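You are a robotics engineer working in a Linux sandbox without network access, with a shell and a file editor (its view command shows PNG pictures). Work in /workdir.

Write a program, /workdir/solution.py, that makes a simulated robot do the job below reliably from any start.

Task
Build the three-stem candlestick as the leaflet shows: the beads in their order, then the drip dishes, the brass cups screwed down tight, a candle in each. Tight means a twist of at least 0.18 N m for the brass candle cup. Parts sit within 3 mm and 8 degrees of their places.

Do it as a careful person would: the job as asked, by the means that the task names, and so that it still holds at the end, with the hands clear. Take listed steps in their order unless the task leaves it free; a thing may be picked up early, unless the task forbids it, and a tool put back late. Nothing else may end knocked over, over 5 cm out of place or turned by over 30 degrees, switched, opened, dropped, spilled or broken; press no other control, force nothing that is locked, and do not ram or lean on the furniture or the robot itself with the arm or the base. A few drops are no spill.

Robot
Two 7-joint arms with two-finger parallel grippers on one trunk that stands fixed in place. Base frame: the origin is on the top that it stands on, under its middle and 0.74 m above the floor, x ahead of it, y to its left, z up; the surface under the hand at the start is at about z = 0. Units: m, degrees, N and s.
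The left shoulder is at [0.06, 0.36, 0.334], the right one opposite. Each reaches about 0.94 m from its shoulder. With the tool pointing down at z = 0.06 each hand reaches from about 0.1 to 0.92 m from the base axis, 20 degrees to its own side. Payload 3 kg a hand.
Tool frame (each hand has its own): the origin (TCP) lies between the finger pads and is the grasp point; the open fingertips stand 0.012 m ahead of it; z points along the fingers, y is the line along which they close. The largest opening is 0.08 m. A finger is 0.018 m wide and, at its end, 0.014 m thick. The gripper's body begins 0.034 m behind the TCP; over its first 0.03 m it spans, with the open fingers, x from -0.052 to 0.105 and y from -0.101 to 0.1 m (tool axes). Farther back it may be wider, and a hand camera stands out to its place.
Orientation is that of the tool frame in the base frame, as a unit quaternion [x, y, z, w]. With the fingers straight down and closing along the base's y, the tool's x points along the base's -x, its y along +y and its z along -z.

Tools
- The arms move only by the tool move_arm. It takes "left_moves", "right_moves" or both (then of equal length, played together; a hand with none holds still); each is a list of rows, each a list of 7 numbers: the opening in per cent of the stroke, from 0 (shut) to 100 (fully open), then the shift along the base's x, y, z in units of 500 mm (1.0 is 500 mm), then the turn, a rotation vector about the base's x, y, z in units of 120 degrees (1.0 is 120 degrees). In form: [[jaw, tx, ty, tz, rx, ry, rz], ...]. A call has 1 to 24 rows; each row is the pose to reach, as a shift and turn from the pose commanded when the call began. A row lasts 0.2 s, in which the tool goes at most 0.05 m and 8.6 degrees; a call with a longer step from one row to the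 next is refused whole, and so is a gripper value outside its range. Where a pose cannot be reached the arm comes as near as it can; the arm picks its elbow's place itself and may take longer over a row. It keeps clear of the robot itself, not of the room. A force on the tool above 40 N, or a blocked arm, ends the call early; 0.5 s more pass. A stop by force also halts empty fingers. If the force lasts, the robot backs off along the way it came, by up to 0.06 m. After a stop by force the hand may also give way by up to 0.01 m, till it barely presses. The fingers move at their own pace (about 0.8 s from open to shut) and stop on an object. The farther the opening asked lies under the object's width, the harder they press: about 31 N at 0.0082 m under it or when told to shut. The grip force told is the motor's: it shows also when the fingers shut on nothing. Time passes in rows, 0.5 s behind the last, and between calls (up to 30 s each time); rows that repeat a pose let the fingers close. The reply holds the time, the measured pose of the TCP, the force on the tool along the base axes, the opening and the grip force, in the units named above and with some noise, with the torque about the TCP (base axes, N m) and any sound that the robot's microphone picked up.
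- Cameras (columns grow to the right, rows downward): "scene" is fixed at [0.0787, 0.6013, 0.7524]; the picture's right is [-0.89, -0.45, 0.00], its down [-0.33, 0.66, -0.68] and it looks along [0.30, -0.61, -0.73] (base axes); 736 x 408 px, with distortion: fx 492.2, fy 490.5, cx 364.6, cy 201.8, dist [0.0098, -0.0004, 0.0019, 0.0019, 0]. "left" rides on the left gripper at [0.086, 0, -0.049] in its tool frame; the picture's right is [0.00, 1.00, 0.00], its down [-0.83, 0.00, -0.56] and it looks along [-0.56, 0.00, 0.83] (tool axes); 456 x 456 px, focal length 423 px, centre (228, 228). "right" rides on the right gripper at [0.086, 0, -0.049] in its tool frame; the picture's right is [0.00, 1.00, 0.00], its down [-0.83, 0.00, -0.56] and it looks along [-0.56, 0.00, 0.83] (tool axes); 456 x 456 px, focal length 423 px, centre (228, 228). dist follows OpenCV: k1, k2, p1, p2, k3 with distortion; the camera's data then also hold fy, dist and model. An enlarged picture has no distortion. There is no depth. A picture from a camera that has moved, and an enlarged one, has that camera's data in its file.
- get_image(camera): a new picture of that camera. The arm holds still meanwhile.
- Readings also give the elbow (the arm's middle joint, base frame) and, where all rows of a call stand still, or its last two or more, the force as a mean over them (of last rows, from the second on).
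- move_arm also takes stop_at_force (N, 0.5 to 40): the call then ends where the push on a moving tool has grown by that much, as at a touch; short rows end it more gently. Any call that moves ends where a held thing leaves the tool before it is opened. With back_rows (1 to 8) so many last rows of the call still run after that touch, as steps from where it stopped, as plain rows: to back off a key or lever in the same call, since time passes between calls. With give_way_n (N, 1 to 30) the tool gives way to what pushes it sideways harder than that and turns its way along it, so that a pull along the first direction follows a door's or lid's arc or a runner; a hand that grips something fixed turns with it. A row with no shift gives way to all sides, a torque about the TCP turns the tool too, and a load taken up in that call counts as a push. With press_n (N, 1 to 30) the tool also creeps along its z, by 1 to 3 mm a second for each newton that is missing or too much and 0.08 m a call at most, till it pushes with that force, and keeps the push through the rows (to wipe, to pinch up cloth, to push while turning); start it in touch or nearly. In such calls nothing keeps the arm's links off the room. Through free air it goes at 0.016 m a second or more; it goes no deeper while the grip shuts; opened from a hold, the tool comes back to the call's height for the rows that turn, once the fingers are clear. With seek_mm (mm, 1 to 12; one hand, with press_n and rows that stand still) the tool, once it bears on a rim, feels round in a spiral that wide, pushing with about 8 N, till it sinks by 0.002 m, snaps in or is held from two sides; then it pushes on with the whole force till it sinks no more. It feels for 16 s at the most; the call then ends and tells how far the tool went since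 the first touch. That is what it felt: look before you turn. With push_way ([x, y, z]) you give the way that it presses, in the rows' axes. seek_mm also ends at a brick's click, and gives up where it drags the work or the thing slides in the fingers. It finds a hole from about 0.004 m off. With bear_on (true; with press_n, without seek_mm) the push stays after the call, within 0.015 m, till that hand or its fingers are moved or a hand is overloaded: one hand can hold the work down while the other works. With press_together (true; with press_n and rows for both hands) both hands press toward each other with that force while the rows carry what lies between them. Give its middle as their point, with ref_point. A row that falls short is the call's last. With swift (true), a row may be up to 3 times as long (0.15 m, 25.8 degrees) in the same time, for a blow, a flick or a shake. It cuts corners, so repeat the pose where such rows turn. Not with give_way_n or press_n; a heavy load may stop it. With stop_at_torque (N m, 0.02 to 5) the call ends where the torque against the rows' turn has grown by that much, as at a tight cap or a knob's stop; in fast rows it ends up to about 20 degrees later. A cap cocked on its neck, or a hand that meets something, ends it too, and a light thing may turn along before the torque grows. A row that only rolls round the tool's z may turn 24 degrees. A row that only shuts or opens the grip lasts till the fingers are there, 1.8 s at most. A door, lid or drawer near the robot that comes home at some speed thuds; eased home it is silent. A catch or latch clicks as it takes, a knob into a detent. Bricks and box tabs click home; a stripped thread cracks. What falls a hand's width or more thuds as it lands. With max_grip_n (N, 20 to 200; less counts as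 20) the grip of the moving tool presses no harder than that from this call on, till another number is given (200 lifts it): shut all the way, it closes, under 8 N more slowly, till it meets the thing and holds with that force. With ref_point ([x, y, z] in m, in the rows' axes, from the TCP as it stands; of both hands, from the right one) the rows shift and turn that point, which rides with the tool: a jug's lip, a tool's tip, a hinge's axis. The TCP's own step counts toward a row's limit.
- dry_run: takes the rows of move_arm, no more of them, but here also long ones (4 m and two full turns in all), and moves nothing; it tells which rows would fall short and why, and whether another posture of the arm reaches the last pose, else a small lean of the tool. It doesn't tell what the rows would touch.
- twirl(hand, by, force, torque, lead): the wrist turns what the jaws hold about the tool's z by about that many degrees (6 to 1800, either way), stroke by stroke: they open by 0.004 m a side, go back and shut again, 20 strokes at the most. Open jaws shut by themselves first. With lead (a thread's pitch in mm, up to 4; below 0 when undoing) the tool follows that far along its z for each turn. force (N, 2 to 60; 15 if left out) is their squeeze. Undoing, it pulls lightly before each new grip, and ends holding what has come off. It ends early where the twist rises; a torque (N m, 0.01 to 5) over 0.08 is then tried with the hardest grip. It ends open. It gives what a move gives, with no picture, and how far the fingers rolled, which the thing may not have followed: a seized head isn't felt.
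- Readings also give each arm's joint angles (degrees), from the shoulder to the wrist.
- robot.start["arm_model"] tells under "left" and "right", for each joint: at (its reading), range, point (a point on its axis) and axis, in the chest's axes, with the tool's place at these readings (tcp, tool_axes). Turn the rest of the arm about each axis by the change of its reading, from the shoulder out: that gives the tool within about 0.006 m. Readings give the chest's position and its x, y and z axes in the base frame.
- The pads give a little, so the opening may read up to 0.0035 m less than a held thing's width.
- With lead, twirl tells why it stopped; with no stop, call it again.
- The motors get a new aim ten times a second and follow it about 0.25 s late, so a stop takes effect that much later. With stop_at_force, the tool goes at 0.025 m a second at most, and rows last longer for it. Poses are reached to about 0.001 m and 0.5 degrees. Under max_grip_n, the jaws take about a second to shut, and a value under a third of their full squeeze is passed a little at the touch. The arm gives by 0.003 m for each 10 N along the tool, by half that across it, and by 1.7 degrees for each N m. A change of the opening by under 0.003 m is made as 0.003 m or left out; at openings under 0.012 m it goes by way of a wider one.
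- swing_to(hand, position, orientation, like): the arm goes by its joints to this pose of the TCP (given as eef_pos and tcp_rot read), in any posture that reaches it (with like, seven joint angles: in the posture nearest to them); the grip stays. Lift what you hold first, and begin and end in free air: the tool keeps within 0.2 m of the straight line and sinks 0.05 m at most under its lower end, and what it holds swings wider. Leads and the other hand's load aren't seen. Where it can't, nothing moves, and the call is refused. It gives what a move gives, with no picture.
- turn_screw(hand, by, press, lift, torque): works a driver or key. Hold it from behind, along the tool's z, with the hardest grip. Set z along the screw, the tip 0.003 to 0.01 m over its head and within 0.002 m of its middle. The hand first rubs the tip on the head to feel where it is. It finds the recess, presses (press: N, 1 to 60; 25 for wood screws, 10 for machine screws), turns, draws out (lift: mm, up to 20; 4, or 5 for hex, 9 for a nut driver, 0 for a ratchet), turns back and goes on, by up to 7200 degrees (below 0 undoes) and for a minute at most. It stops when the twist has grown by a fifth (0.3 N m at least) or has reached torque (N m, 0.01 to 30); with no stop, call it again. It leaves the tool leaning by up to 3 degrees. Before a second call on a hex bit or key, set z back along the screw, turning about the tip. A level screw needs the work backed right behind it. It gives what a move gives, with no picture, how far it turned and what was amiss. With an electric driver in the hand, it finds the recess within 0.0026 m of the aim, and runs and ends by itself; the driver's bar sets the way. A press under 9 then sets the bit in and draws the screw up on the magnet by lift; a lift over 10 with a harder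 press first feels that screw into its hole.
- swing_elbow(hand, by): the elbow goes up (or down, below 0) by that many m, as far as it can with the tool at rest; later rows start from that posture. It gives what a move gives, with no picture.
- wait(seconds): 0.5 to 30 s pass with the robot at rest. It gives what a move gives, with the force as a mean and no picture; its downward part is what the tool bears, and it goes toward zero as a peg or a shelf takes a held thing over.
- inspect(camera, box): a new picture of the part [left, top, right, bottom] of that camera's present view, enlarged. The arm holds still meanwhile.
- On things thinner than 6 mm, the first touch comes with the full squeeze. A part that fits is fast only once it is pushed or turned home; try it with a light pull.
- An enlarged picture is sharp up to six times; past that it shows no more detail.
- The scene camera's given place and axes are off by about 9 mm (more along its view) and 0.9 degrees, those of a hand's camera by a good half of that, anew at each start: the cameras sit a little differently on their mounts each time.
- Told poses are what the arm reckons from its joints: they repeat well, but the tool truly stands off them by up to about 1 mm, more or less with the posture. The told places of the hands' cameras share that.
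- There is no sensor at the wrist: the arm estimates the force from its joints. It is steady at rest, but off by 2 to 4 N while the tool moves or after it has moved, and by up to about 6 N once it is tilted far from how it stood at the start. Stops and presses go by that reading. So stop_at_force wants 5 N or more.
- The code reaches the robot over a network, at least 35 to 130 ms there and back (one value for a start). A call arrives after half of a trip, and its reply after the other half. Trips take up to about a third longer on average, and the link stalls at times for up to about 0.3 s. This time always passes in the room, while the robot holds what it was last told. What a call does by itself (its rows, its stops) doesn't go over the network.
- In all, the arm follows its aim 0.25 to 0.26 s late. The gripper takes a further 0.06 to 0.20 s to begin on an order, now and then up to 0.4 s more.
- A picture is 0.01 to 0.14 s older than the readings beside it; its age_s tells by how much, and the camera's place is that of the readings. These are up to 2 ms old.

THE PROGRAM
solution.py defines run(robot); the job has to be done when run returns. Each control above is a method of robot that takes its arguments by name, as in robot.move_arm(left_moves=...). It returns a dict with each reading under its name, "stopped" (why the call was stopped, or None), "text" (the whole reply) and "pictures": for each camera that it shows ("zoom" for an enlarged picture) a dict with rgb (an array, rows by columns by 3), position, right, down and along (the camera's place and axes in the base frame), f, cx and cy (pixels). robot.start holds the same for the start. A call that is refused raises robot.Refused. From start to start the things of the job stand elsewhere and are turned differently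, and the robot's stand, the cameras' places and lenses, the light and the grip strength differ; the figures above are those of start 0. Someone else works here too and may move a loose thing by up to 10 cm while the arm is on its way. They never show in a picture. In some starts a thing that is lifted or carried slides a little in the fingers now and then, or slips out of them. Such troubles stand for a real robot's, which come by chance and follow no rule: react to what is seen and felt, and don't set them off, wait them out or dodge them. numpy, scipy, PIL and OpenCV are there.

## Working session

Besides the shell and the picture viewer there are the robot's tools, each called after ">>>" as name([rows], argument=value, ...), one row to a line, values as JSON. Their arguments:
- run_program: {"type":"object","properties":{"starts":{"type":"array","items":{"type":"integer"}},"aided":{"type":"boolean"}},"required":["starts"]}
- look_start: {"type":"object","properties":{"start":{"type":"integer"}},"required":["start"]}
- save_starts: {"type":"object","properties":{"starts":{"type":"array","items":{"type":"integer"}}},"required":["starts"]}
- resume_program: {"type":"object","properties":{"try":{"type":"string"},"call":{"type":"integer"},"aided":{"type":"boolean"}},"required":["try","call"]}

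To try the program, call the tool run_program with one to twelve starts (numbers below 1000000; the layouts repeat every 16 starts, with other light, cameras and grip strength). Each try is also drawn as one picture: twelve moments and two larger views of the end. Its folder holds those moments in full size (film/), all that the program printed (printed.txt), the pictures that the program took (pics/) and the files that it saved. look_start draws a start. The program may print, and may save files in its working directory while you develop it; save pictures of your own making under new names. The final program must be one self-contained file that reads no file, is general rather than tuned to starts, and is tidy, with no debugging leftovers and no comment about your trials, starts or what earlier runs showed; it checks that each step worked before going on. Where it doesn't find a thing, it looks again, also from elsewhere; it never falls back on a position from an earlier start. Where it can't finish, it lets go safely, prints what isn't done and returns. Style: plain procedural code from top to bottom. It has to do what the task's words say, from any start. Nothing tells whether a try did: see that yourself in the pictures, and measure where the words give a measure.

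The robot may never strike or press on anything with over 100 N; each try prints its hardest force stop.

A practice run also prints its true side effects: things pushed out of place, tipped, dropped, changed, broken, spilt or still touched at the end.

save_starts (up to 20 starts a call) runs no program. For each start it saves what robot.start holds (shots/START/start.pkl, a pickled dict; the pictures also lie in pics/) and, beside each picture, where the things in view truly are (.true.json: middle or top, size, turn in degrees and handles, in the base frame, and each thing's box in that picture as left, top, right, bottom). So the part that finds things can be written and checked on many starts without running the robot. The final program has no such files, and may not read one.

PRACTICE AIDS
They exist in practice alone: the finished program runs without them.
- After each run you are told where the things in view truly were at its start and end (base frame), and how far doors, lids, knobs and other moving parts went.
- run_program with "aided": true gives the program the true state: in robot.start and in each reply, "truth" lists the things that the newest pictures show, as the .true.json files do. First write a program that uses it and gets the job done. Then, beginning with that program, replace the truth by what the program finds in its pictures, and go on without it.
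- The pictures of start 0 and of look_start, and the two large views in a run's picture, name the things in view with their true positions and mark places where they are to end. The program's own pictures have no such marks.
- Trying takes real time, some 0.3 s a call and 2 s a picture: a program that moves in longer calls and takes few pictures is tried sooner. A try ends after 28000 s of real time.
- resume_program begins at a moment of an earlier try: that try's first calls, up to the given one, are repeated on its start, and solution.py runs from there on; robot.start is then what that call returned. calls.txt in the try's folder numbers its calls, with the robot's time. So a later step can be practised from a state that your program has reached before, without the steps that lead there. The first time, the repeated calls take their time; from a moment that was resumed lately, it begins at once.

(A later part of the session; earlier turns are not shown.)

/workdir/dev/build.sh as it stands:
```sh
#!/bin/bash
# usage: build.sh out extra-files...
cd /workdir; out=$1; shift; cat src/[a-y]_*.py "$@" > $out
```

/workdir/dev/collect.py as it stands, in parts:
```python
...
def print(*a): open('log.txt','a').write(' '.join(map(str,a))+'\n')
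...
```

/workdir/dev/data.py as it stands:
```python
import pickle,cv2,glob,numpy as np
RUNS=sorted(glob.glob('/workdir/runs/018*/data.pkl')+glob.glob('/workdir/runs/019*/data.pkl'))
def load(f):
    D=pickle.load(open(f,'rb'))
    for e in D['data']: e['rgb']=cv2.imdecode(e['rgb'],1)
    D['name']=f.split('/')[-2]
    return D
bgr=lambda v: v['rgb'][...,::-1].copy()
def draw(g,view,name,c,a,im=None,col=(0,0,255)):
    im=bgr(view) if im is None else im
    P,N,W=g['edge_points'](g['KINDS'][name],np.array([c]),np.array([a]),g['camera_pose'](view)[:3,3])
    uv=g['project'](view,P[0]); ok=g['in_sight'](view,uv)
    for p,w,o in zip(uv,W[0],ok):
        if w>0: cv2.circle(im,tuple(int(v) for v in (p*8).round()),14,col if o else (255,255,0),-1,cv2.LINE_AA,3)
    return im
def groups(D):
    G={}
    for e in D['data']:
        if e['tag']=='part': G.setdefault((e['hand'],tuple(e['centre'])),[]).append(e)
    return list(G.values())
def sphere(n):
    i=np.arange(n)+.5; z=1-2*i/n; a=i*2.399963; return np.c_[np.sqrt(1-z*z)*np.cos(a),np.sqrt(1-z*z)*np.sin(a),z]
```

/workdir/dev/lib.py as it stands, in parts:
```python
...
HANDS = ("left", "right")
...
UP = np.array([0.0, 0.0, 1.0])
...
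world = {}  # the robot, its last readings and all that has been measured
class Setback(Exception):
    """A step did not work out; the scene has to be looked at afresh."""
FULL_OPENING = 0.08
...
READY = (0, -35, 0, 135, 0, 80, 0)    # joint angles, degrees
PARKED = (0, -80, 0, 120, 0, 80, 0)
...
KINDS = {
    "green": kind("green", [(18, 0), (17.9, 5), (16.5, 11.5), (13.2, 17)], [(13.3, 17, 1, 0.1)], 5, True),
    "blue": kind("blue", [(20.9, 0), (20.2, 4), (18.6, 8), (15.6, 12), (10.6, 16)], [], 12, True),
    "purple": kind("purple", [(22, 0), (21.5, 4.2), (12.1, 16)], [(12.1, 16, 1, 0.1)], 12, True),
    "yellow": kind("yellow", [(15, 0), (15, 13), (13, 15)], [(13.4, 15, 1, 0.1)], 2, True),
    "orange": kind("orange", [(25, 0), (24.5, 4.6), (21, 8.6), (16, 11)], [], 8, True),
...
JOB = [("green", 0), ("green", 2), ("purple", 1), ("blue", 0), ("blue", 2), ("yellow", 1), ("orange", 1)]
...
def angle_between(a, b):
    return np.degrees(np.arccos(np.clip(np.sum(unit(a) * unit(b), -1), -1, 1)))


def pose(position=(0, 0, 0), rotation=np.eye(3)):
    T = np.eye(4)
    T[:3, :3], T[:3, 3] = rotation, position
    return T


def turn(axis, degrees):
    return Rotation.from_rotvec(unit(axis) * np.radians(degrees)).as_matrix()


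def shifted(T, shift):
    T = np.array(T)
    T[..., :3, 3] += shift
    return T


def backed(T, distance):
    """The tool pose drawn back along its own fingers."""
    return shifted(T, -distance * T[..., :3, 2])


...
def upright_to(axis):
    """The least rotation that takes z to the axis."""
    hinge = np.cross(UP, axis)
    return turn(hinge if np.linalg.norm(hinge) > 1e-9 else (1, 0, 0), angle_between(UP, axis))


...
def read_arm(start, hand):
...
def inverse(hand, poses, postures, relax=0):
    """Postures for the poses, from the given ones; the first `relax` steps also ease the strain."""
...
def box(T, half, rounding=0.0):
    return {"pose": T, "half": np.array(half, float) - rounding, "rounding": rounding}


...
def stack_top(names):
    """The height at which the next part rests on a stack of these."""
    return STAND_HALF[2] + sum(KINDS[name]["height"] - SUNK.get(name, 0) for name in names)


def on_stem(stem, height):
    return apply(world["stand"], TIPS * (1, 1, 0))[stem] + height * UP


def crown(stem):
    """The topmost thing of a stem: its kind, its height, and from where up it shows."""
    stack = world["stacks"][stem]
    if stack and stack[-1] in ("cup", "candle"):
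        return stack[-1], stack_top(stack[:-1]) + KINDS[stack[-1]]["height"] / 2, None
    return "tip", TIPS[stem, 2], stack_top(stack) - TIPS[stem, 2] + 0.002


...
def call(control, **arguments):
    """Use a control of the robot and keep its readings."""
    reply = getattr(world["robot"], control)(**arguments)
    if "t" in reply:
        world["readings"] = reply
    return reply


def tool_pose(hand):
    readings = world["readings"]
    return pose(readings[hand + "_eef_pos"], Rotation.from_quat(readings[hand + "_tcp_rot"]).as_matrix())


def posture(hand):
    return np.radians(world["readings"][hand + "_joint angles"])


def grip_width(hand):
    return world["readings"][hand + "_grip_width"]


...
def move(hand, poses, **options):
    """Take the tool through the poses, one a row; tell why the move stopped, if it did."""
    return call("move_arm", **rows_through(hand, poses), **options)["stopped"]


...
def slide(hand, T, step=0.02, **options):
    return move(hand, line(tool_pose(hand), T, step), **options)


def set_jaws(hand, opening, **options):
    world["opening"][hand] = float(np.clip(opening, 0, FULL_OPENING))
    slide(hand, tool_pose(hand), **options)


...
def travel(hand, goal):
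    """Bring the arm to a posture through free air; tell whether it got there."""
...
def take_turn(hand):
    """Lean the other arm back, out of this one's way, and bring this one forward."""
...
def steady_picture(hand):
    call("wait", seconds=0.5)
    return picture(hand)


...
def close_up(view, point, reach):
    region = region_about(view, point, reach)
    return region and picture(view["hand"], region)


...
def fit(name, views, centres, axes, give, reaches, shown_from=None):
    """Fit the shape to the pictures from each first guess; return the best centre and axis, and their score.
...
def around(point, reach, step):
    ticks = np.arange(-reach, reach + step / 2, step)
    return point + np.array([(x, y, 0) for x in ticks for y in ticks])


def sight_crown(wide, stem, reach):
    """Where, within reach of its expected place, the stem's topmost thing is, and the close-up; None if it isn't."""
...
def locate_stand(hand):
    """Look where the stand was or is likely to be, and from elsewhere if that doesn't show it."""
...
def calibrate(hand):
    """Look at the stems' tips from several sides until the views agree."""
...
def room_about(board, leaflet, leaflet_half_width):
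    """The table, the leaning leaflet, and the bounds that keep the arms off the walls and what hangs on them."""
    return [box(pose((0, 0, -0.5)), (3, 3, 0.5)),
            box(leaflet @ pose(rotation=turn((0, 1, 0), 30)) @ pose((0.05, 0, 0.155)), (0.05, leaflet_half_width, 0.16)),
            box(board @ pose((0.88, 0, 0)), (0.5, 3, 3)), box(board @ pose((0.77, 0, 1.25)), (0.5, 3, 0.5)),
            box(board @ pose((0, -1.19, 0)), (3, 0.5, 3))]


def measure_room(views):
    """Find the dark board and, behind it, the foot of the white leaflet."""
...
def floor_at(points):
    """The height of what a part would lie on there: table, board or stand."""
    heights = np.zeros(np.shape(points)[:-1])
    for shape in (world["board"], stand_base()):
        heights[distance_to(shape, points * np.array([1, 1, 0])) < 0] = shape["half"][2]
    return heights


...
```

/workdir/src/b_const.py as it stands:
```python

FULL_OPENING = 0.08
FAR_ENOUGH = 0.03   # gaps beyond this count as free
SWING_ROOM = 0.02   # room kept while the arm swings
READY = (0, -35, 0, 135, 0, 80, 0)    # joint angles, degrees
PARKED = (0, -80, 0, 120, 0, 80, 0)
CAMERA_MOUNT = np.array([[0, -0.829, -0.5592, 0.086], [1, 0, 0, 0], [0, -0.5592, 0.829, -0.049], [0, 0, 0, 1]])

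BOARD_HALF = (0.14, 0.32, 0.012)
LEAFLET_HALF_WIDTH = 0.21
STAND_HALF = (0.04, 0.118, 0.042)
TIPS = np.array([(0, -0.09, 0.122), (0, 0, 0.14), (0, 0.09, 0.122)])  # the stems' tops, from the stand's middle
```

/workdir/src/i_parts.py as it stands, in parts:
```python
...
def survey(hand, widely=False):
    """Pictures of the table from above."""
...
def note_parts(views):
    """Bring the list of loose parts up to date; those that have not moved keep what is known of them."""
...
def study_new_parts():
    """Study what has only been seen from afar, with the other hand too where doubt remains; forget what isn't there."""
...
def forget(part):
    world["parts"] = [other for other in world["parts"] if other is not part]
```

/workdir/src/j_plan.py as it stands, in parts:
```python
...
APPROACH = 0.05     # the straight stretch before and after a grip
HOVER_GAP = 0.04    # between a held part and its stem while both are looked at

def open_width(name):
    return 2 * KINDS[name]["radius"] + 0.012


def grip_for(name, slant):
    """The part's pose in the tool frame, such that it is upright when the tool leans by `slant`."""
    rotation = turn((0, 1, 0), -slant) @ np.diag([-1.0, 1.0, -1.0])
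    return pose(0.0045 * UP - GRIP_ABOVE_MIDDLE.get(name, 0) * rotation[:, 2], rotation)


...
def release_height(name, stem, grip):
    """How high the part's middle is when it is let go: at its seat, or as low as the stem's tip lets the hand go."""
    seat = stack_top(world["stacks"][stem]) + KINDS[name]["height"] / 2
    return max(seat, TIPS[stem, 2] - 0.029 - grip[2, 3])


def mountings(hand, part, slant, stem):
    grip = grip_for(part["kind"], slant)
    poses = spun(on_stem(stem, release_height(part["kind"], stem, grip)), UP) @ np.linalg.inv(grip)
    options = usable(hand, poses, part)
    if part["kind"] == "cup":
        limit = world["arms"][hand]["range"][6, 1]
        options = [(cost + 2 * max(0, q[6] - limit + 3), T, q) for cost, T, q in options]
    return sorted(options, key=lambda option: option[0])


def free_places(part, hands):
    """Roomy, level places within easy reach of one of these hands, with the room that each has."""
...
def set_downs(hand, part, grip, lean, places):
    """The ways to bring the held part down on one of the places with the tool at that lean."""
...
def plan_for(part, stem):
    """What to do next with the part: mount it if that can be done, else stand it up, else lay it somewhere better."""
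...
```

```bash
cd /workdir && python - <<'E'
s=open('src/j_plan.py').read()
s=s.replace('''        limit = world["arms"][hand]["range"][6, 1]
        options = [(cost + 2 * max(0, q[6] - limit + 3), T, q) for cost, T, q in options]''','''        wound_up = world["arms"][hand]["range"][6, 0] + np.radians(FIRST_TURN + 15)
        options = [(cost + 2 * max(0, wound_up - q[6]), T, q) for cost, T, q in options]''')
s=s.replace('''HOVER_GAP = 0.04 ''','''FIRST_TURN = 160    # degrees that a cup is turned before the fingers first let go of it
HOVER_GAP = 0.04 ''')
open('src/j_plan.py','w').write(s)
E
cat > src/k_act.py <<'E'


# ------------------------------------------------------------------ handling

def checked(stopped, doing):
    if stopped:
        raise Setback(f"stopped while {doing}: {stopped}")


def go_near(hand, options, offset):
    """Travel to the offset pose of the best option that can be got to; return that option's pose."""
    for _, T, q in options[:8]:
        near, reached = inverse(hand, offset(T)[None], [q])
        if reached[0] and travel(hand, near[0]):
            checked(slide(hand, offset(T)), "closing in")
            return T
    raise Setback(f"the {hand} arm found no way")


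def last_look(hand, part):
    """See that the part is still there, and where exactly; return how far it is from where it was expected."""
    view = close_up(steady_picture(hand), part["centre"], 0.06 if part["kind"] == "candle" else 0.045)
    if view:
        guesses = around(part["centre"], 0.012, 0.006)
        centre, axis, score = fit(part["kind"], [view], guesses, part["axis"], (0.02, 0.02, 1e-4, 0.1), (5, 2.5, 1.2, 0.8))
        note("last look", part["kind"], centre - part["centre"], angle_between(axis, part["axis"]), score)
        if score > 0.08 and np.linalg.norm(centre - part["centre"]) < 0.012 and angle_between(axis, part["axis"]) < 15:
            return centre - part["centre"]
    part.update(sure=False, tried=[])
    raise Setback(f"the {part['kind']} part is not where it was")


def pick_up(hand, part, slant, options):
    set_jaws(hand, open_width(part["kind"]))
    T = go_near(hand, options, lambda T: backed(T, APPROACH))
    T = shifted(T, last_look(hand, part))
    part.update(sure=False, tried=[])
    checked(slide(hand, backed(T, APPROACH - 0.005)), "lining up")
    checked(slide(hand, T, 0.003, stop_at_force=8), "reaching for a part")
    set_jaws(hand, 0, max_grip_n=HANDLING_GRIP)
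    note("grip", grip_width(hand), np.linalg.inv(T) @ tool_pose(hand)[:, 3])
    if abs(grip_width(hand) + 0.001 - 2 * KINDS[part["kind"]]["radius"]) > 0.004:
        set_jaws(hand, open_width(part["kind"]))
        raise Setback(f"the fingers did not close on the {part['kind']} part as they should")
    world["held"] = {"hand": hand, "part": part, "grip": grip_for(part["kind"], slant)}
    checked(slide(hand, shifted(T, APPROACH * UP), 0.01), "lifting a part")


def regard_grip(view):
    """Measure how the held part sits in the fingers now; return how far its foot has moved across its axis."""
    held = world["held"]
    name, was = held["part"]["kind"], view["tool"] @ held["grip"]
    if grip_width(held["hand"]) < KINDS[name]["radius"]:
        raise Setback(f"the {name} part has left the fingers")
    shifts = np.array([(x, 0, z) for x in (-0.006, 0, 0.006) for z in (-0.004, 0, 0.005, 0.01)]) @ view["tool"][:3, :3].T
    turning = 0.3 if name in ("cup", "candle", "dish") else 0.03
    centre, axis, score = fit(name, [view], was[:3, 3] + shifts, was[:3, 2], (0.01, 0.01, 0.01, turning), (4, 2, 1), -1)
    hinge = view["tool"][:3, 1]
    tipped = np.degrees(np.arcsin(np.cross(was[:3, 2], axis) @ hinge))
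    now = pose(centre - hinge * (hinge @ (centre - was[:3, 3])), turn(hinge, tipped) @ was[:3, :3])
    note("in hand", name, (np.linalg.inv(view["tool"]) @ now - held["grip"])[:3, 3], tipped, score)
    truth_in_hand()
    return now, tipped, score


def let_go(hand):
    part = world["held"]["part"]
    place = tool_pose(hand) @ world["held"]["grip"]
    set_jaws(hand, open_width(part["kind"]))
    part.update(centre=place[:3, 3], axis=place[:3, 2], sure=False, tried=[])
    world["held"] = None
    checked(slide(hand, backed(tool_pose(hand), APPROACH), 0.012), "drawing back")


def set_down(hand, options):
    T = go_near(hand, options, lambda T: shifted(T, APPROACH * UP))
    regard_grip(steady_picture(hand))
    checked(slide(hand, shifted(T, 0.015 * UP), 0.004, stop_at_force=8), "lowering a part")
    stopped = slide(hand, shifted(T, -0.001 * UP), 0.0015, stop_at_force=5)
    note("set down", stopped, tool_pose(hand)[:3, 3] - T[:3, 3])
    let_go(hand)


def line_up(hand, stem):
    """Look at the stem and at the held part; return the tool's pose with the part's foot on the stem's top."""
    held = world["held"]
    wide = steady_picture(hand)
    regard_grip(wide)
    seen = sight_crown(wide, stem, 0.012)
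    if not seen:
        raise Setback("the stem is not where it was")
    top = seen[0] + (KINDS["cup"]["height"] / 2 if crown(stem)[0] == "cup" else 0) * UP
    now = tool_pose(hand) @ held["grip"]
    upright = pose(top + KINDS[held["part"]["kind"]]["height"] / 2 * UP, upright_to(now[:3, 2]).T @ now[:3, :3])
    return upright @ np.linalg.inv(held["grip"])


def put_on(hand, stem, options):
    """Bring the held part over the stem and down on it as far as it has to go."""
    name, grip = world["held"]["part"]["kind"], world["held"]["grip"]
    touching = crown(stem)[1] + (KINDS["cup"]["height"] / 2 if name == "candle" else 0) + KINDS[name]["height"] / 2
    way_down = touching - release_height(name, stem, grip)
    go_near(hand, options, lambda T: shifted(T, (way_down + HOVER_GAP) * UP))
    T = line_up(hand, stem)
    checked(slide(hand, shifted(T, 0.006 * UP), 0.01), "nearing the stem")
    stopped = slide(hand, shifted(T, -(way_down + 0.002 * (name in ("cup", "candle"))) * UP), 0.0025, stop_at_force=7)
    sunk = T[2, 3] - tool_pose(hand)[2, 3]
    note("put on", name, sunk, way_down, stopped, world["readings"][hand + "_wrist_force"])
    if sunk < (0.002 if name == "cup" else way_down - 0.004):
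        raise Setback(f"the {name} part did not go onto its stem")


def twist(hand):
    """The torque that the wrist gives about its fingers, in the sense that screws a cup on."""
    return -np.array(world["readings"][hand + "_wrist_torque"]) @ tool_pose(hand)[:3, 2]


def roll(hand, degrees, step, **options):
    T = tool_pose(hand)
    turns = np.linspace(0, degrees, int(np.ceil(abs(degrees) / step)) + 1)[1:]
    return move(hand, np.array([T @ pose(rotation=turn(UP, by)) for by in turns]), **options)


def screw_down(hand):
    """Start the thread, run the cup down until it bears on the dish, and tighten it."""
    note("first turn", roll(hand, FIRST_TURN, 16, press_n=3), tool_pose(hand)[:3, 3])
    for _ in range(3):
        stopped = call("twirl", hand=hand, by=1500, force=15, torque=0.25, lead=1.25)["stopped"]
        note("twirl", stopped, tool_pose(hand)[:3, 3], world["readings"]["text"][-150:])
        if stopped:
            break
    world["opening"][hand] = open_width("cup")
    room = np.degrees(posture(hand)[6] - world["arms"][hand]["range"][6, 0])
    roll(hand, -max(20, 100 - room), 20)
    roll(hand, 10, 5)
    idle = twist(hand)
    set_jaws(hand, 0, max_grip_n=200)
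    for _ in range(20):
        roll(hand, 2, 2, press_n=10)
        note("tighten", idle, twist(hand), world["readings"][hand + "_wrist_force"], tool_pose(hand)[:3, 3])
        truth_near("cup")
        if twist(hand) - idle > TIGHT:
            return
    raise Setback("the cup does not get tight")


def is_seated(wide, name, stem):
    seat = on_stem(stem, stack_top(world["stacks"][stem]) + KINDS[name]["height"] / 2)
    view = wide and close_up(wide, seat, 0.06 if name == "candle" else 0.045)
    if not view:
        return False
    guesses = np.concatenate([around(seat + rise * UP, 0.003, 0.003) for rise in (0, 0.006, 0.012)])
    centre, axis, score = fit(name, [view], guesses, UP, (0.002, 0.002, 0.02, 0.05), (4, 2, 1.2, 0.8))
    note("seated", name, centre - seat, angle_between(axis, UP), score)
    return score > 0.15 and abs(centre[2] - seat[2]) < 0.004 and angle_between(axis, UP) < 7


def mount(hand, stem, options):
    part = world["held"]["part"]
    put_on(hand, stem, options)
    if part["kind"] == "cup":
        screw_down(hand)
    let_go(hand)
    if not is_seated(steady_picture(hand), part["kind"], stem):
        raise Setback(f"the {part['kind']} part does not sit right")
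    forget(part)
    world["stacks"][stem].append(part["kind"])
    if part["kind"] == "cup":
        locate_stand(hand)
E
cat > src/l_job.py <<'E'


# ------------------------------------------------------------------- the job

def get_bearings():
    """Find the stand, calibrate both cameras on it, and survey the table."""
    world["room"] = room_about(pose((0.3, 0, 0)), pose((0.46, 0, 0)), 0.6) + [box(pose((0.4, 0, 0)), (0.25, 0.6, 0.14))]
    take_turn("left")
    locate_stand("left")
    views = survey("left")
    measure_room(views)
    calibrate("left")
    measure_room(views)
    note_parts(views)
    take_turn("right")
    calibrate("right")
    study_new_parts()


def look_again(widely):
    hand = world["working hand"]
    take_turn(hand)
    locate_stand(hand)
    note_parts(survey(hand, widely))
    study_new_parts()


def make_safe():
    """After a setback: lift the hand clear, and put down what it still holds."""
    hand, held = world["working hand"], world["held"]
    if held and grip_width(hand) < KINDS[held["part"]["kind"]]["radius"]:
        world["held"] = held = None
    if held:
        slide(hand, shifted(tool_pose(hand), APPROACH * UP), 0.01)
        places = free_places(held["part"], HANDS)
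        lean = round(np.degrees(np.arctan2(held["grip"][0, 2], -held["grip"][2, 2])))
        set_down(hand, set_downs(hand, held["part"], held["grip"], lean, places))
    elif tool_pose(hand)[2, 3] < 0.2:
        slide(hand, backed(tool_pose(hand), 0.04), 0.01)
    set_jaws(hand, FULL_OPENING)


def advance(name, stem):
    """Bring a part of that kind one move nearer to its stem."""
    study_new_parts()
    parts = [part for part in world["parts"] if part["kind"] == name]
    for part in sorted(parts, key=lambda part: (not part.get("sure"), np.linalg.norm(part["centre"] - on_stem(stem, 0)))):
        part.setdefault("sure", False)
        plan = plan_for(part, stem)
        note("plan", name, part["centre"], part["axis"], plan and (plan["hand"], plan["slant"], plan["cost"], plan.get("stem")))
        if plan:
            take_turn(plan["hand"])
            pick_up(plan["hand"], part, plan["slant"], plan["picks"])
            if "stem" in plan:
                mount(plan["hand"], stem, plan["goals"])
            else:
                set_down(plan["hand"], plan["goals"])
            return
    raise Setback(f"no {name} part is to be found within reach")


def run(robot):
    world.update({"robot": robot, "readings": robot.start, "held": None, "stand": None, "parts": [], "stacks": [[], [], []],
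                  "arms": {hand: read_arm(robot.start, hand) for hand in HANDS}, "working hand": "left",
                  "opening": dict.fromkeys(HANDS, FULL_OPENING), "mount error": dict.fromkeys(HANDS, np.eye(4))})
    get_bearings()
    for name, stem in JOB:
        level, setbacks = len(world["stacks"][stem]), 0
        for _ in range(10):
            try:
                advance(name, stem)
            except Setback as setback:
                print(f"{name} on stem {stem}: {setback}")
                setbacks += 1
                if setbacks > 3:
                    return
                make_safe()
                look_again(setbacks > 1)
            if len(world["stacks"][stem]) > level:
                break
        else:
            return
    take_turn(world["working hand"])
    travel(world["working hand"], np.radians(READY))
E
cat >> src/b_const.py <<'E'
HANDLING_GRIP = 25  # N
TIGHT = 0.3         # N m, with a margin over what is asked
E
cat > dev/note.py <<'E'

def note(*a):
    if NOTES: print(f"   [{world['readings']['t']:.0f}]",*[np.round(v*(1000 if np.size(v)>1 and np.abs(v).max()<.03 else 1),1 if np.size(v)>1 and np.abs(v).max()<.03 else 4).tolist() if isinstance(v,(np.ndarray,float,np.floating)) else v for v in a],flush=True)
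NOTES=True
NAMES=dict(green='green',blue='blue',purple='purple',yellow='yellow',orange='orange d',dish='dish',cup='cup',candle='red candle')
def truth_in_hand():
    h=world['held']; T=tool_pose(h['hand']); C=[o for o in world['readings'].get('truth',[]) if NAMES[h['part']['kind']] in o['name']]
    if C:
        o=min(C,key=lambda o:np.linalg.norm(o['centre']-T[:3,3])); note('     truth in hand',(np.linalg.inv(T)@np.r_[o['centre'],1])[:3]-h['grip'][:3,3],o['tilt'])
def truth_near(k):
    T=tool_pose(world['working hand']); C=[o for o in world['readings'].get('truth',[]) if NAMES[k] in o['name']]
    if C:
        o=min(C,key=lambda o:np.linalg.norm(o['centre']-T[:3,3])); note('     truth',o['centre'],o['yaw'],o['tilt'])
E
cat > dev/t9.py <<'E'
# offline planning test on studied parts
from data import *
import time,sys
exec(open('dev/lib.py').read()); NOTES=False
np.set_printoptions(precision=2,suppress=True,linewidth=200)
cal=pickle.load(open('dev/cal.pkl','rb')); F=pickle.load(open('dev/fits.pkl','rb'))
S=pickle.load(open('shots/0/start.pkl','rb'))
world.update({'readings':dict(S),'arms':{h:read_arm(S,h) for h in HANDS},'working hand':'left'})
for h in HANDS: world['readings'][h+'_joint angles']=PARKED
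for f in RUNS:
    D=load(f); b=D['base']; world['mount error']=cal[D['name']]; world['stand']=pose(b); world['stacks']=[[],[],[]]
    measure_room([e for e in D['data'] if e['tag']=='survey' and e['hand']=='left'])
    P=world['parts']=[dict(kind=o['kind'],centre=o['c'],axis=o['a'] if o['tilt'] else UP,sure=True) for o in F if o['run']==D['name']]
    for p in P:
        if p['kind']=='cup' and p['centre'][0]<.05: p.update(centre=np.array([.044,.248,.014]),axis=np.array([0,1.,0]),sure=False)
    print(D['name'],b); line=''
    for name,stem in JOB:
        C=sorted([p for p in world['parts'] if p['kind']==name],key=lambda p:np.linalg.norm(p['centre']-on_stem(stem,0)))
        if C:
            p=C[0]
            for k in range(4):
                t=time.time(); pl=plan_for(p,stem); t=time.time()-t
                if pl is None: print('   NO PLAN',name,p['centre'],p['axis']); break
                world['working hand']=pl['hand']
                if 'stem' in pl: line+=f" {name[:3]}:{pl['hand'][0]}{pl['slant'] or ''}/{pl['cost']:.1f}"; break
                g=pl['goals'][0][1]@grip_for(name,pl['slant'])
                print('  ',name,p['centre'],p['axis'],pl['hand'],pl['slant'],round(pl['cost'],1),'pick',round(pl['picks'][0][0],1),'->',g[:3,3],g[:3,2],round(t,1),'s')
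                p.update(centre=g[:3,3],axis=g[:3,2],sure=True)
                if g[2,2]>.9: p.update(axis=UP,centre=g[:3,3]*(1,1,0)+UP*(floor_at(g[:3,3])+KINDS[name]['height']/2))
            forget(p)
        world['stacks'][stem].append(name)
    print('  ',line)
E
dev/build.sh dev/lib.py dev/note.py; sed -i 's/^exec(open(.dev\/lib.py.).read())$/exec(open("dev\/lib.py").read()); NOTES=False/' dev/t5.py; python dev/t5.py 3 > view/t5.txt; grep -E "<<<|UNSURE" view/t5.txt;  python dev/t9.py
```

```text
13 r cup  tilt 90 90.6 err [-0.4 -0.7 -0.5] score 0.32 UNSURE  1.5 
13 r cup  tilt 90 90.6 err [-0.2 -0.3 -0.8] score 0.38 UNSURE  1.3 
23 r cup  tilt 90 90.0 err [-0.5  0.3 -0.3] score 0.36 UNSURE  1.5 
26 l blue  tilt 82 78.9 err [-0.8 -2.3 -0.2] score 0.2   0.7 <<<<
27 l candle  tilt 0 0.3 err [-0.1  0.2  0. ] score 0.5 UNSURE  0.8 
018_start13 [0.34 0.   0.  ]
   yellow [ 0.47 -0.28  0.01] [ 1.   -0.03  0.  ] left 65 5.1 pick 3.2 -> [0.4  0.36 0.02] [-0.2  -0.17  0.97] 3.6 s
   dish [0.16 0.01 0.02] [-0.56  0.    0.83] right 55 1.4 pick 0.1 -> [ 0.4  -0.38  0.01] [-0.16  0.06  0.98] 12.6 s
   cup [0.09 0.11 0.01] [ 0.05 -1.   -0.01] left -105 1.1 pick 1.1 -> [ 0.4  -0.28  0.03] [-0.5  -0.87  0.  ] 3.7 s
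   cup [ 0.4  -0.28  0.03] [-0.5  -0.87  0.  ] right -30 1.1 pick 0.4 -> [ 0.48 -0.34  0.02] [0. 0. 1.] 4.8 s
   cup [0.27 0.27 0.03] [1.  0.1 0. ] right 90 0.4 pick 0.3 -> [0.24 0.22 0.03] [-0.5  -0.87  0.  ] 4.1 s
   cup [0.24 0.22 0.03] [-0.5  -0.87  0.  ] right 60 1.7 pick 1.5 -> [ 0.4  -0.28  0.03] [-0. -0.  1.] 3.4 s
   NO PLAN cup [0.04 0.25 0.01] [0. 1. 0.]
    gre:l/3.7 gre:l/4.0 pur:l/4.1 blu:l/3.2 blu:l/2.8 yel:l/3.9 ora:r/1.5 dis:r/0.3 dis:r/0.1 dis:l/1.3 cup:r/2.1 cup:r/2.2 can:l/0.8 can:l/0.1 can:l/0.1
019_start18 [0.39 0.   0.  ]
   green [ 0.52 -0.03  0.02] [ 1.   -0.01  0.01] left -90 3.6 pick 3.6 -> [0.48 0.38 0.02] [ 0.17 -0.98  0.  ] 3.2 s
   green [0.48 0.38 0.02] [ 0.17 -0.98  0.  ] left 65 1.6 pick 0.3 -> [0.48 0.38 0.02] [-0.09 -0.15  0.98] 4.7 s
   blue [0.53 0.16 0.02] [-0.91 -0.01  0.42] left -25 1.6 pick 1.6 -> [0.48 0.36 0.02] [ 0. -0.  1.] 4.0 s
   cup [0.31 0.15 0.03] [ 0.29 -0.96  0.01] left -105 0.5 pick 0.5 -> [ 0.14 -0.12  0.01] [-0.77  0.64  0.  ] 4.5 s
   cup [ 0.14 -0.12  0.01] [-0.77  0.64  0.  ] left -90 0.5 pick 0.4 -> [ 0.18 -0.16  0.01] [-0.5   0.87  0.  ] 3.3 s
   cup [ 0.18 -0.16  0.01] [-0.5   0.87  0.  ] left 75 2.3 pick 0.4 -> [0.36 0.22 0.03] [-0.24 -0.09  0.97] 2.8 s
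   cup [0.23 0.29 0.03] [-0.83 -0.56  0.  ] right -90 1.2 pick 0.4 -> [0.26 0.16 0.03] [1. 0. 0.] 3.6 s
   cup [0.26 0.16 0.03] [1. 0. 0.] right 70 1.3 pick 0.0 -> [ 0.38 -0.22  0.03] [-0.16  0.06  0.98] 3.6 s
    gre:l/3.7 gre:l/3.7 pur:l/3.8 blu:l/2.3 blu:l/2.3 yel:l/3.7 ora:l/1.1 dis:l/0.1 dis:l/0.4 dis:l/0.5 cup:l/2.3 cup:r/2.2 cup:r/2.1 can:l/0.8 can:l/0.1 can:l/0.1
019_start21 [ 0.39 -0.05  0.  ]
   yellow [ 0.53 -0.37  0.01] [1.   0.06 0.  ] right 65 2.1 pick 0.6 -> [ 0.42 -0.32  0.03] [-0.02  0.09  1.  ] 2.3 s
   dish [0.21 0.14 0.02] [-0.53 -0.    0.85] right -10 1.7 pick 1.7 -> [0.4  0.16 0.02] [-0. -0.  1.] 10.6 s
   cup [0.23 0.22 0.02] [ 0.14 -0.99 -0.  ] right -90 1.2 pick 0.4 -> [0.42 0.16 0.03] [-0.5   0.87  0.  ] 3.2 s
   cup [0.42 0.16 0.03] [-0.5   0.87  0.  ] right -40 0.3 pick 0.2 -> [0.42 0.16 0.03] [0. 0. 1.] 2.6 s
   NO PLAN cup [0.19 0.34 0.01] [-0.92 -0.38 -0.  ]
    gre:l/3.7 gre:l/3.7 pur:l/3.8 blu:l/2.3 blu:l/2.3 yel:r/3.8 ora:r/0.8 dis:r/0.2 dis:r/0.1 dis:l/1.3 cup:l/2.3 cup:r/2.0 can:l/0.8 can:l/0.1 can:l/0.1
019_start23 [0.34 0.   0.  ]
   purple [0.46 0.16 0.02] [0.81 0.   0.58] left -55 2.8 pick 0.9 -> [0.38 0.28 0.03] [-0.26  0.    0.97] 2.1 s
   cup [ 0.24 -0.01  0.03] [-1.    0.04 -0.  ] left 75 2.4 pick 0.4 -> [0.4  0.28 0.03] [-0.13 -0.22  0.97] 2.2 s
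   cup [0.24 0.28 0.03] [0.08 1.   0.  ] right 70 3.0 pick 1.0 -> [ 0.34 -0.26  0.03] [-0.16  0.06  0.98] 2.1 s
   NO PLAN cup [0.09 0.2  0.01] [ 0.18 -0.98  0.  ]
    gre:l/3.8 gre:l/3.9 pur:l/4.0 blu:l/2.3 blu:l/2.7 yel:l/3.7 dis:r/2.6 dis:r/0.5 dis:l/1.7 cup:l/2.2 cup:l/2.8 can:l/0.1 can:l/0.1 can:l/0.1
019_start24 [ 0.39 -0.15  0.  ]
   green [ 0.52 -0.23  0.02] [ 0.96 -0.04  0.26] left -75 4.5 pick 4.5 -> [0.48 0.3  0.02] [ 1.  0. -0.] 2.8 s
   green [0.48 0.3  0.02] [ 1.  0. -0.] left 60 0.5 pick 0.0 -> [0.26 0.12 0.03] [-0. -0.  1.] 2.7 s
   yellow [ 0.36 -0.4   0.03] [0. 0. 1.] right 45 0.0 pick 0.0 -> [0.26 0.06 0.03] [-0.  0.  1.] 6.8 s
   dish [ 0.19 -0.31  0.01] [-0.24  0.    0.97] left -20 1.1 pick 0.4 -> [0.44 0.12 0.02] [-0.08  0.03  1.  ] 3.1 s
   cup [0.33 0.22 0.01] [ 0.64  0.77 -0.  ] left 90 0.6 pick 0.6 -> [0.46 0.12 0.03] [ 1. -0.  0.] 2.9 s
   cup [0.46 0.12 0.03] [ 1. -0.  0.] left 55 0.1 pick 0.0 -> [0.32 0.1  0.03] [-0.  0.  1.] 3.5 s
    gre:l/4.1 gre:l/3.7 pur:l/3.7 blu:r/3.3 blu:r/2.3 yel:r/3.8 ora:r/0.9 dis:l/0.8 dis:l/0.1 dis:l/0.5 cup:l/2.1 can:l/0.1 can:l/0.2 can:l-20/1.8
019_start26 [ 0.39 -0.05  0.  ]
   blue [ 0.52 -0.11  0.02] [0.98 0.05 0.19] left 105 2.0 pick 2.0 -> [0.48 0.34 0.02] [-1.  0.  0.] 3.3 s
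   blue [0.48 0.34 0.02] [-1.  0.  0.] left 55 0.7 pick 0.0 -> [0.44 0.38 0.02] [-0.08 -0.03  1.  ] 4.0 s
   NO PLAN cup [ 0.31 -0.1   0.03] [ 0.99 -0.14  0.  ]
   cup [0.24 0.17 0.02] [-0.87  0.48  0.01] left 75 3.3 pick 1.4 -> [0.26 0.22 0.03] [-0.26  0.    0.97] 1.7 s
   NO PLAN cup [0.15 0.25 0.01] [0.02 1.   0.02]
    gre:l/3.7 gre:l/3.7 pur:l/3.9 blu:l/2.4 blu:l/2.3 yel:r/4.4 ora:r/0.8 dis:l/0.9 dis:l/0.3 dis:l/0.5 cup:r/2.7 can:l/0.8 can:l/0.1 can:l/0.1
019_start27 [ 0.39 -0.05  0.  ]
   dish [0.21 0.04 0.02] [-0.6 -0.   0.8] left -25 0.9 pick 0.2 -> [0.44 0.2  0.02] [-0.09  0.    1.  ] 14.4 s
   dish [ 0.18 -0.26  0.01] [0. 0. 1.] left 5 1.3 pick 1.3 -> [0.48 0.32 0.01] [-0.  0.  1.] 3.1 s
   cup [0.29 0.13 0.03] [ 0.77 -0.64  0.01] left -75 0.4 pick 0.4 -> [0.44 0.22 0.03] [ 1.  0. -0.] 2.8 s
   cup [0.44 0.22 0.03] [ 1.  0. -0.] left 55 0.0 pick 0.0 -> [0.38 0.22 0.03] [-0.  0.  1.] 3.5 s
   cup [0.26 0.18 0.03] [ 0.88 -0.47  0.01] left -50 1.4 pick 0.1 -> [0.42 0.16 0.03] [-0.16 -0.06  0.98] 4.6 s
   NO PLAN cup [0.16 0.27 0.01] [-0.29 -0.96 -0.01]
    gre:l/3.7 gre:l/3.7 pur:l/3.7 blu:l/3.7 blu:l/2.3 yel:l/4.0 ora:l/1.1 dis:l/0.1 dis:l/0.1 dis:l/0.5 cup:l/2.2 cup:l/2.0 can:l/0.1 can:l/0.1 can:l/0.1
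019_start30 [0.39 0.   0.  ]
   green [0.56 0.23 0.02] [0.02 0.   1.  ] left 50 0.4 pick 0.4 -> [0.42 0.36 0.02] [0. 0. 1.] 5.3 s
   yellow [ 0.52 -0.36  0.01] [ 1.   -0.04  0.  ] left -40 1.1 pick 0.4 -> [0.46 0.22 0.03] [-0.08 -0.03  1.  ] 3.3 s
   cup [0.3  0.15 0.03] [-0.22 -0.98  0.01] left 120 1.2 pick 1.2 -> [0.44 0.22 0.03] [-1.  0.  0.] 4.2 s
   cup [0.44 0.22 0.03] [-1.  0.  0.] left 120 0.0 pick 0.0 -> [0.44 0.22 0.03] [-1.  0.  0.] 5.1 s
   cup [0.44 0.22 0.03] [-1.  0.  0.] left 120 0.0 pick 0.0 -> [0.44 0.22 0.03] [-1.  0.  0.] 5.1 s
   cup [0.44 0.22 0.03] [-1.  0.  0.] left 120 0.0 pick 0.0 -> [0.44 0.22 0.03] [-1.  0.  0.] 5.0 s
   cup [0.23 0.2  0.03] [-0.76  0.65  0.  ] left 120 0.5 pick 0.5 -> [0.44 0.22 0.03] [-1.  0.  0.] 4.4 s
   cup [0.44 0.22 0.03] [-1.  0.  0.] left 120 0.0 pick 0.0 -> [0.44 0.22 0.03] [-1.  0.  0.] 4.8 s
   cup [0.44 0.22 0.03] [-1.  0.  0.] left 120 0.0 pick 0.0 -> [0.44 0.22 0.03] [-1.  0.  0.] 5.0 s
   cup [0.44 0.22 0.03] [-1.  0.  0.] left 120 0.0 pick 0.0 -> [0.44 0.22 0.03] [-1.  0.  0.] 5.6 s
   cup [0.24 0.31 0.03] [ 0.81  0.59 -0.  ] left -35 0.5 pick 0.4 -> [0.46 0.24 0.03] [-0.  0.  1.] 3.1 s
    gre:l/3.7 gre:l/3.8 pur:l/4.5 blu:l/2.5 blu:l/2.3 yel:l/3.7 ora:l/1.2 dis:l/0.1 dis:l/0.3 dis:l/0.8 cup:l/2.0 can:l/0.1 can:l/0.1 can:l/0.1
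```

```bash
cd /workdir && ls -la . src dev && wc -l src/*.py && cat dev/build.sh dev/note.py
```

```text
.:
total 68
drwxr-xr-x  9 agent agent  4096 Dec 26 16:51 .
drwxr-xr-x 22 root  root   4096 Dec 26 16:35 ..
drwxr-xr-x  2 agent agent  4096 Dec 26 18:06 dev
drwxr-xr-x  2 agent agent  4096 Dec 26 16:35 pics
drwxr-xr-x 27 agent agent  4096 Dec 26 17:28 runs
drwxr-xr-x 18 agent agent  4096 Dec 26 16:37 shots
-rw-r--r--  1 agent agent 26845 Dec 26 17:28 solution.py
drwxr-xr-x  2 agent agent  4096 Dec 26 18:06 src
drwxr-xr-x  3 agent agent  4096 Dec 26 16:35 start0
drwxr-xr-x  2 agent agent  4096 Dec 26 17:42 view

dev:
total 236
drwxr-xr-x 2 agent agent  4096 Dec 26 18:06 .
drwxr-xr-x 9 agent agent  4096 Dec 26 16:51 ..
-rw-r--r-- 1 agent agent  1997 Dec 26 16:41 base0.py
-rwxr-xr-x 1 agent agent   108 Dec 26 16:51 build.sh
-rw-r--r-- 1 agent agent  2869 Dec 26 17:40 cal.pkl
-rw-r--r-- 1 agent agent  2093 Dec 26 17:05 cal1.py
-rw-r--r-- 1 agent agent  1971 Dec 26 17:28 collect.py
-rw-r--r-- 1 agent agent  1019 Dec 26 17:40 data.py
-rw-r--r-- 1 agent agent  3494 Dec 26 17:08 exp.py
-rw-r--r-- 1 agent agent  2108 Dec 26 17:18 exp2.py
-rw-r--r-- 1 agent agent  2346 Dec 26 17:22 exp3.py
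-rw-r--r-- 1 agent agent   260 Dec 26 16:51 fake.py
-rw-r--r-- 1 agent agent 28513 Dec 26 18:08 fits.pkl
-rw-r--r-- 1 agent agent  1386 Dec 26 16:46 kin.py
-rw-r--r-- 1 agent agent 72583 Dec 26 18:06 lib.py
-rw-r--r-- 1 agent agent   540 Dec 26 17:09 look.py
-rw-r--r-- 1 agent agent   773 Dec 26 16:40 mont.py
-rw-r--r-- 1 agent agent  1008 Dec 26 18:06 note.py
-rw-r--r-- 1 agent agent  2137 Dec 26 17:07 stem1.py
-rw-r--r-- 1 agent agent  1145 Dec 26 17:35 stub.py
-rw-r--r-- 1 agent agent  1133 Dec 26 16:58 t1.py
-rw-r--r-- 1 agent agent  2103 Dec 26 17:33 t2.py
-rw-r--r-- 1 agent agent  1927 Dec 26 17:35 t3.py
-rw-r--r-- 1 agent agent   786 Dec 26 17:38 t4.py
-rw-r--r-- 1 agent agent  1285 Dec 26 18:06 t5.py
-rw-r--r-- 1 agent agent  2221 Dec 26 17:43 t6.py
-rw-r--r-- 1 agent agent   905 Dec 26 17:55 t7.py
-rw-r--r-- 1 agent agent  1734 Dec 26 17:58 t8.py
-rw-r--r-- 1 agent agent  2025 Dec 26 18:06 t9.py
-rw-r--r-- 1 agent agent   577 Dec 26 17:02 trace.py
-rw-r--r-- 1 agent agent   197 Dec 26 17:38 v1.py
-rw-r--r-- 1 agent agent   765 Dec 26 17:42 v2.py
-rw-r--r-- 1 agent agent   176 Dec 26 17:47 v3.py
-rw-r--r-- 1 agent agent   749 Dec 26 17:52 v4.py
-rw-r--r-- 1 agent agent  1468 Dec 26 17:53 v5.py
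-rw-r--r-- 1 agent agent   657 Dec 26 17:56 v6.py

src:
total 108
drwxr-xr-x 2 agent agent 4096 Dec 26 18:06 .
drwxr-xr-x 9 agent agent 4096 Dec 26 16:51 ..
-rw-r--r-- 1 agent agent  761 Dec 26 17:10 a_head.py
-rw-r--r-- 1 agent agent  628 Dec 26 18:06 b_const.py
-rw-r--r-- 1 agent agent 2786 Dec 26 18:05 b_kinds.py
-rw-r--r-- 1 agent agent 5015 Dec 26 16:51 c_geom.py
-rw-r--r-- 1 agent agent 6235 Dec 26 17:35 d_coll.py
-rw-r--r-- 1 agent agent 1261 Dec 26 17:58 d_stand.py
-rw-r--r-- 1 agent agent 7158 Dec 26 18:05 e_move.py
-rw-r--r-- 1 agent agent 4492 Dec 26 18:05 f_view.py
-rw-r--r-- 1 agent agent 6986 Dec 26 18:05 g_fit.py
-rw-r--r-- 1 agent agent 8029 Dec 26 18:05 h_find.py
-rw-r--r-- 1 agent agent 8666 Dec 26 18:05 i_parts.py
-rw-r--r-- 1 agent agent 8251 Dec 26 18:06 j_plan.py
-rw-r--r-- 1 agent agent 8045 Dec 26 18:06 k_act.py
-rw-r--r-- 1 agent agent 3262 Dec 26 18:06 l_job.py
   25 src/a_head.py
   14 src/b_const.py
   45 src/b_kinds.py
  120 src/c_geom.py
  126 src/d_coll.py
   35 src/d_stand.py
  166 src/e_move.py
  102 src/f_view.py
  123 src/g_fit.py
  158 src/h_find.py
  176 src/i_parts.py
  161 src/j_plan.py
  169 src/k_act.py
   84 src/l_job.py
 1504 total
#!/bin/bash
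# usage: build.sh out extra-files...
cd /workdir; out=$1; shift; cat src/[a-y]_*.py "$@" > $out

def note(*a):
    if NOTES: print(f"   [{world['readings']['t']:.0f}]",*[np.round(v*(1000 if np.size(v)>1 and np.abs(v).max()<.03 else 1),1 if np.size(v)>1 and np.abs(v).max()<.03 else 4).tolist() if isinstance(v,(np.ndarray,float,np.floating)) else v for v in a],flush=True)
NOTES=True
NAMES=dict(green='green',blue='blue',purple='purple',yellow='yellow',orange='orange d',dish='dish',cup='cup',candle='red candle')
def truth_in_hand():
    h=world['held']; T=tool_pose(h['hand']); C=[o for o in world['readings'].get('truth',[]) if NAMES[h['part']['kind']] in o['name']]
    if C:
        o=min(C,key=lambda o:np.linalg.norm(o['centre']-T[:3,3])); note('     truth in hand',(np.linalg.inv(T)@np.r_[o['centre'],1])[:3]-h['grip'][:3,3],o['tilt'])
def truth_near(k):
    T=tool_pose(world['working hand']); C=[o for o in world['readings'].get('truth',[]) if NAMES[k] in o['name']]
    if C:
        o=min(C,key=lambda o:np.linalg.norm(o['centre']-T[:3,3])); note('     truth',o['centre'],o['yaw'],o['tilt'])
```

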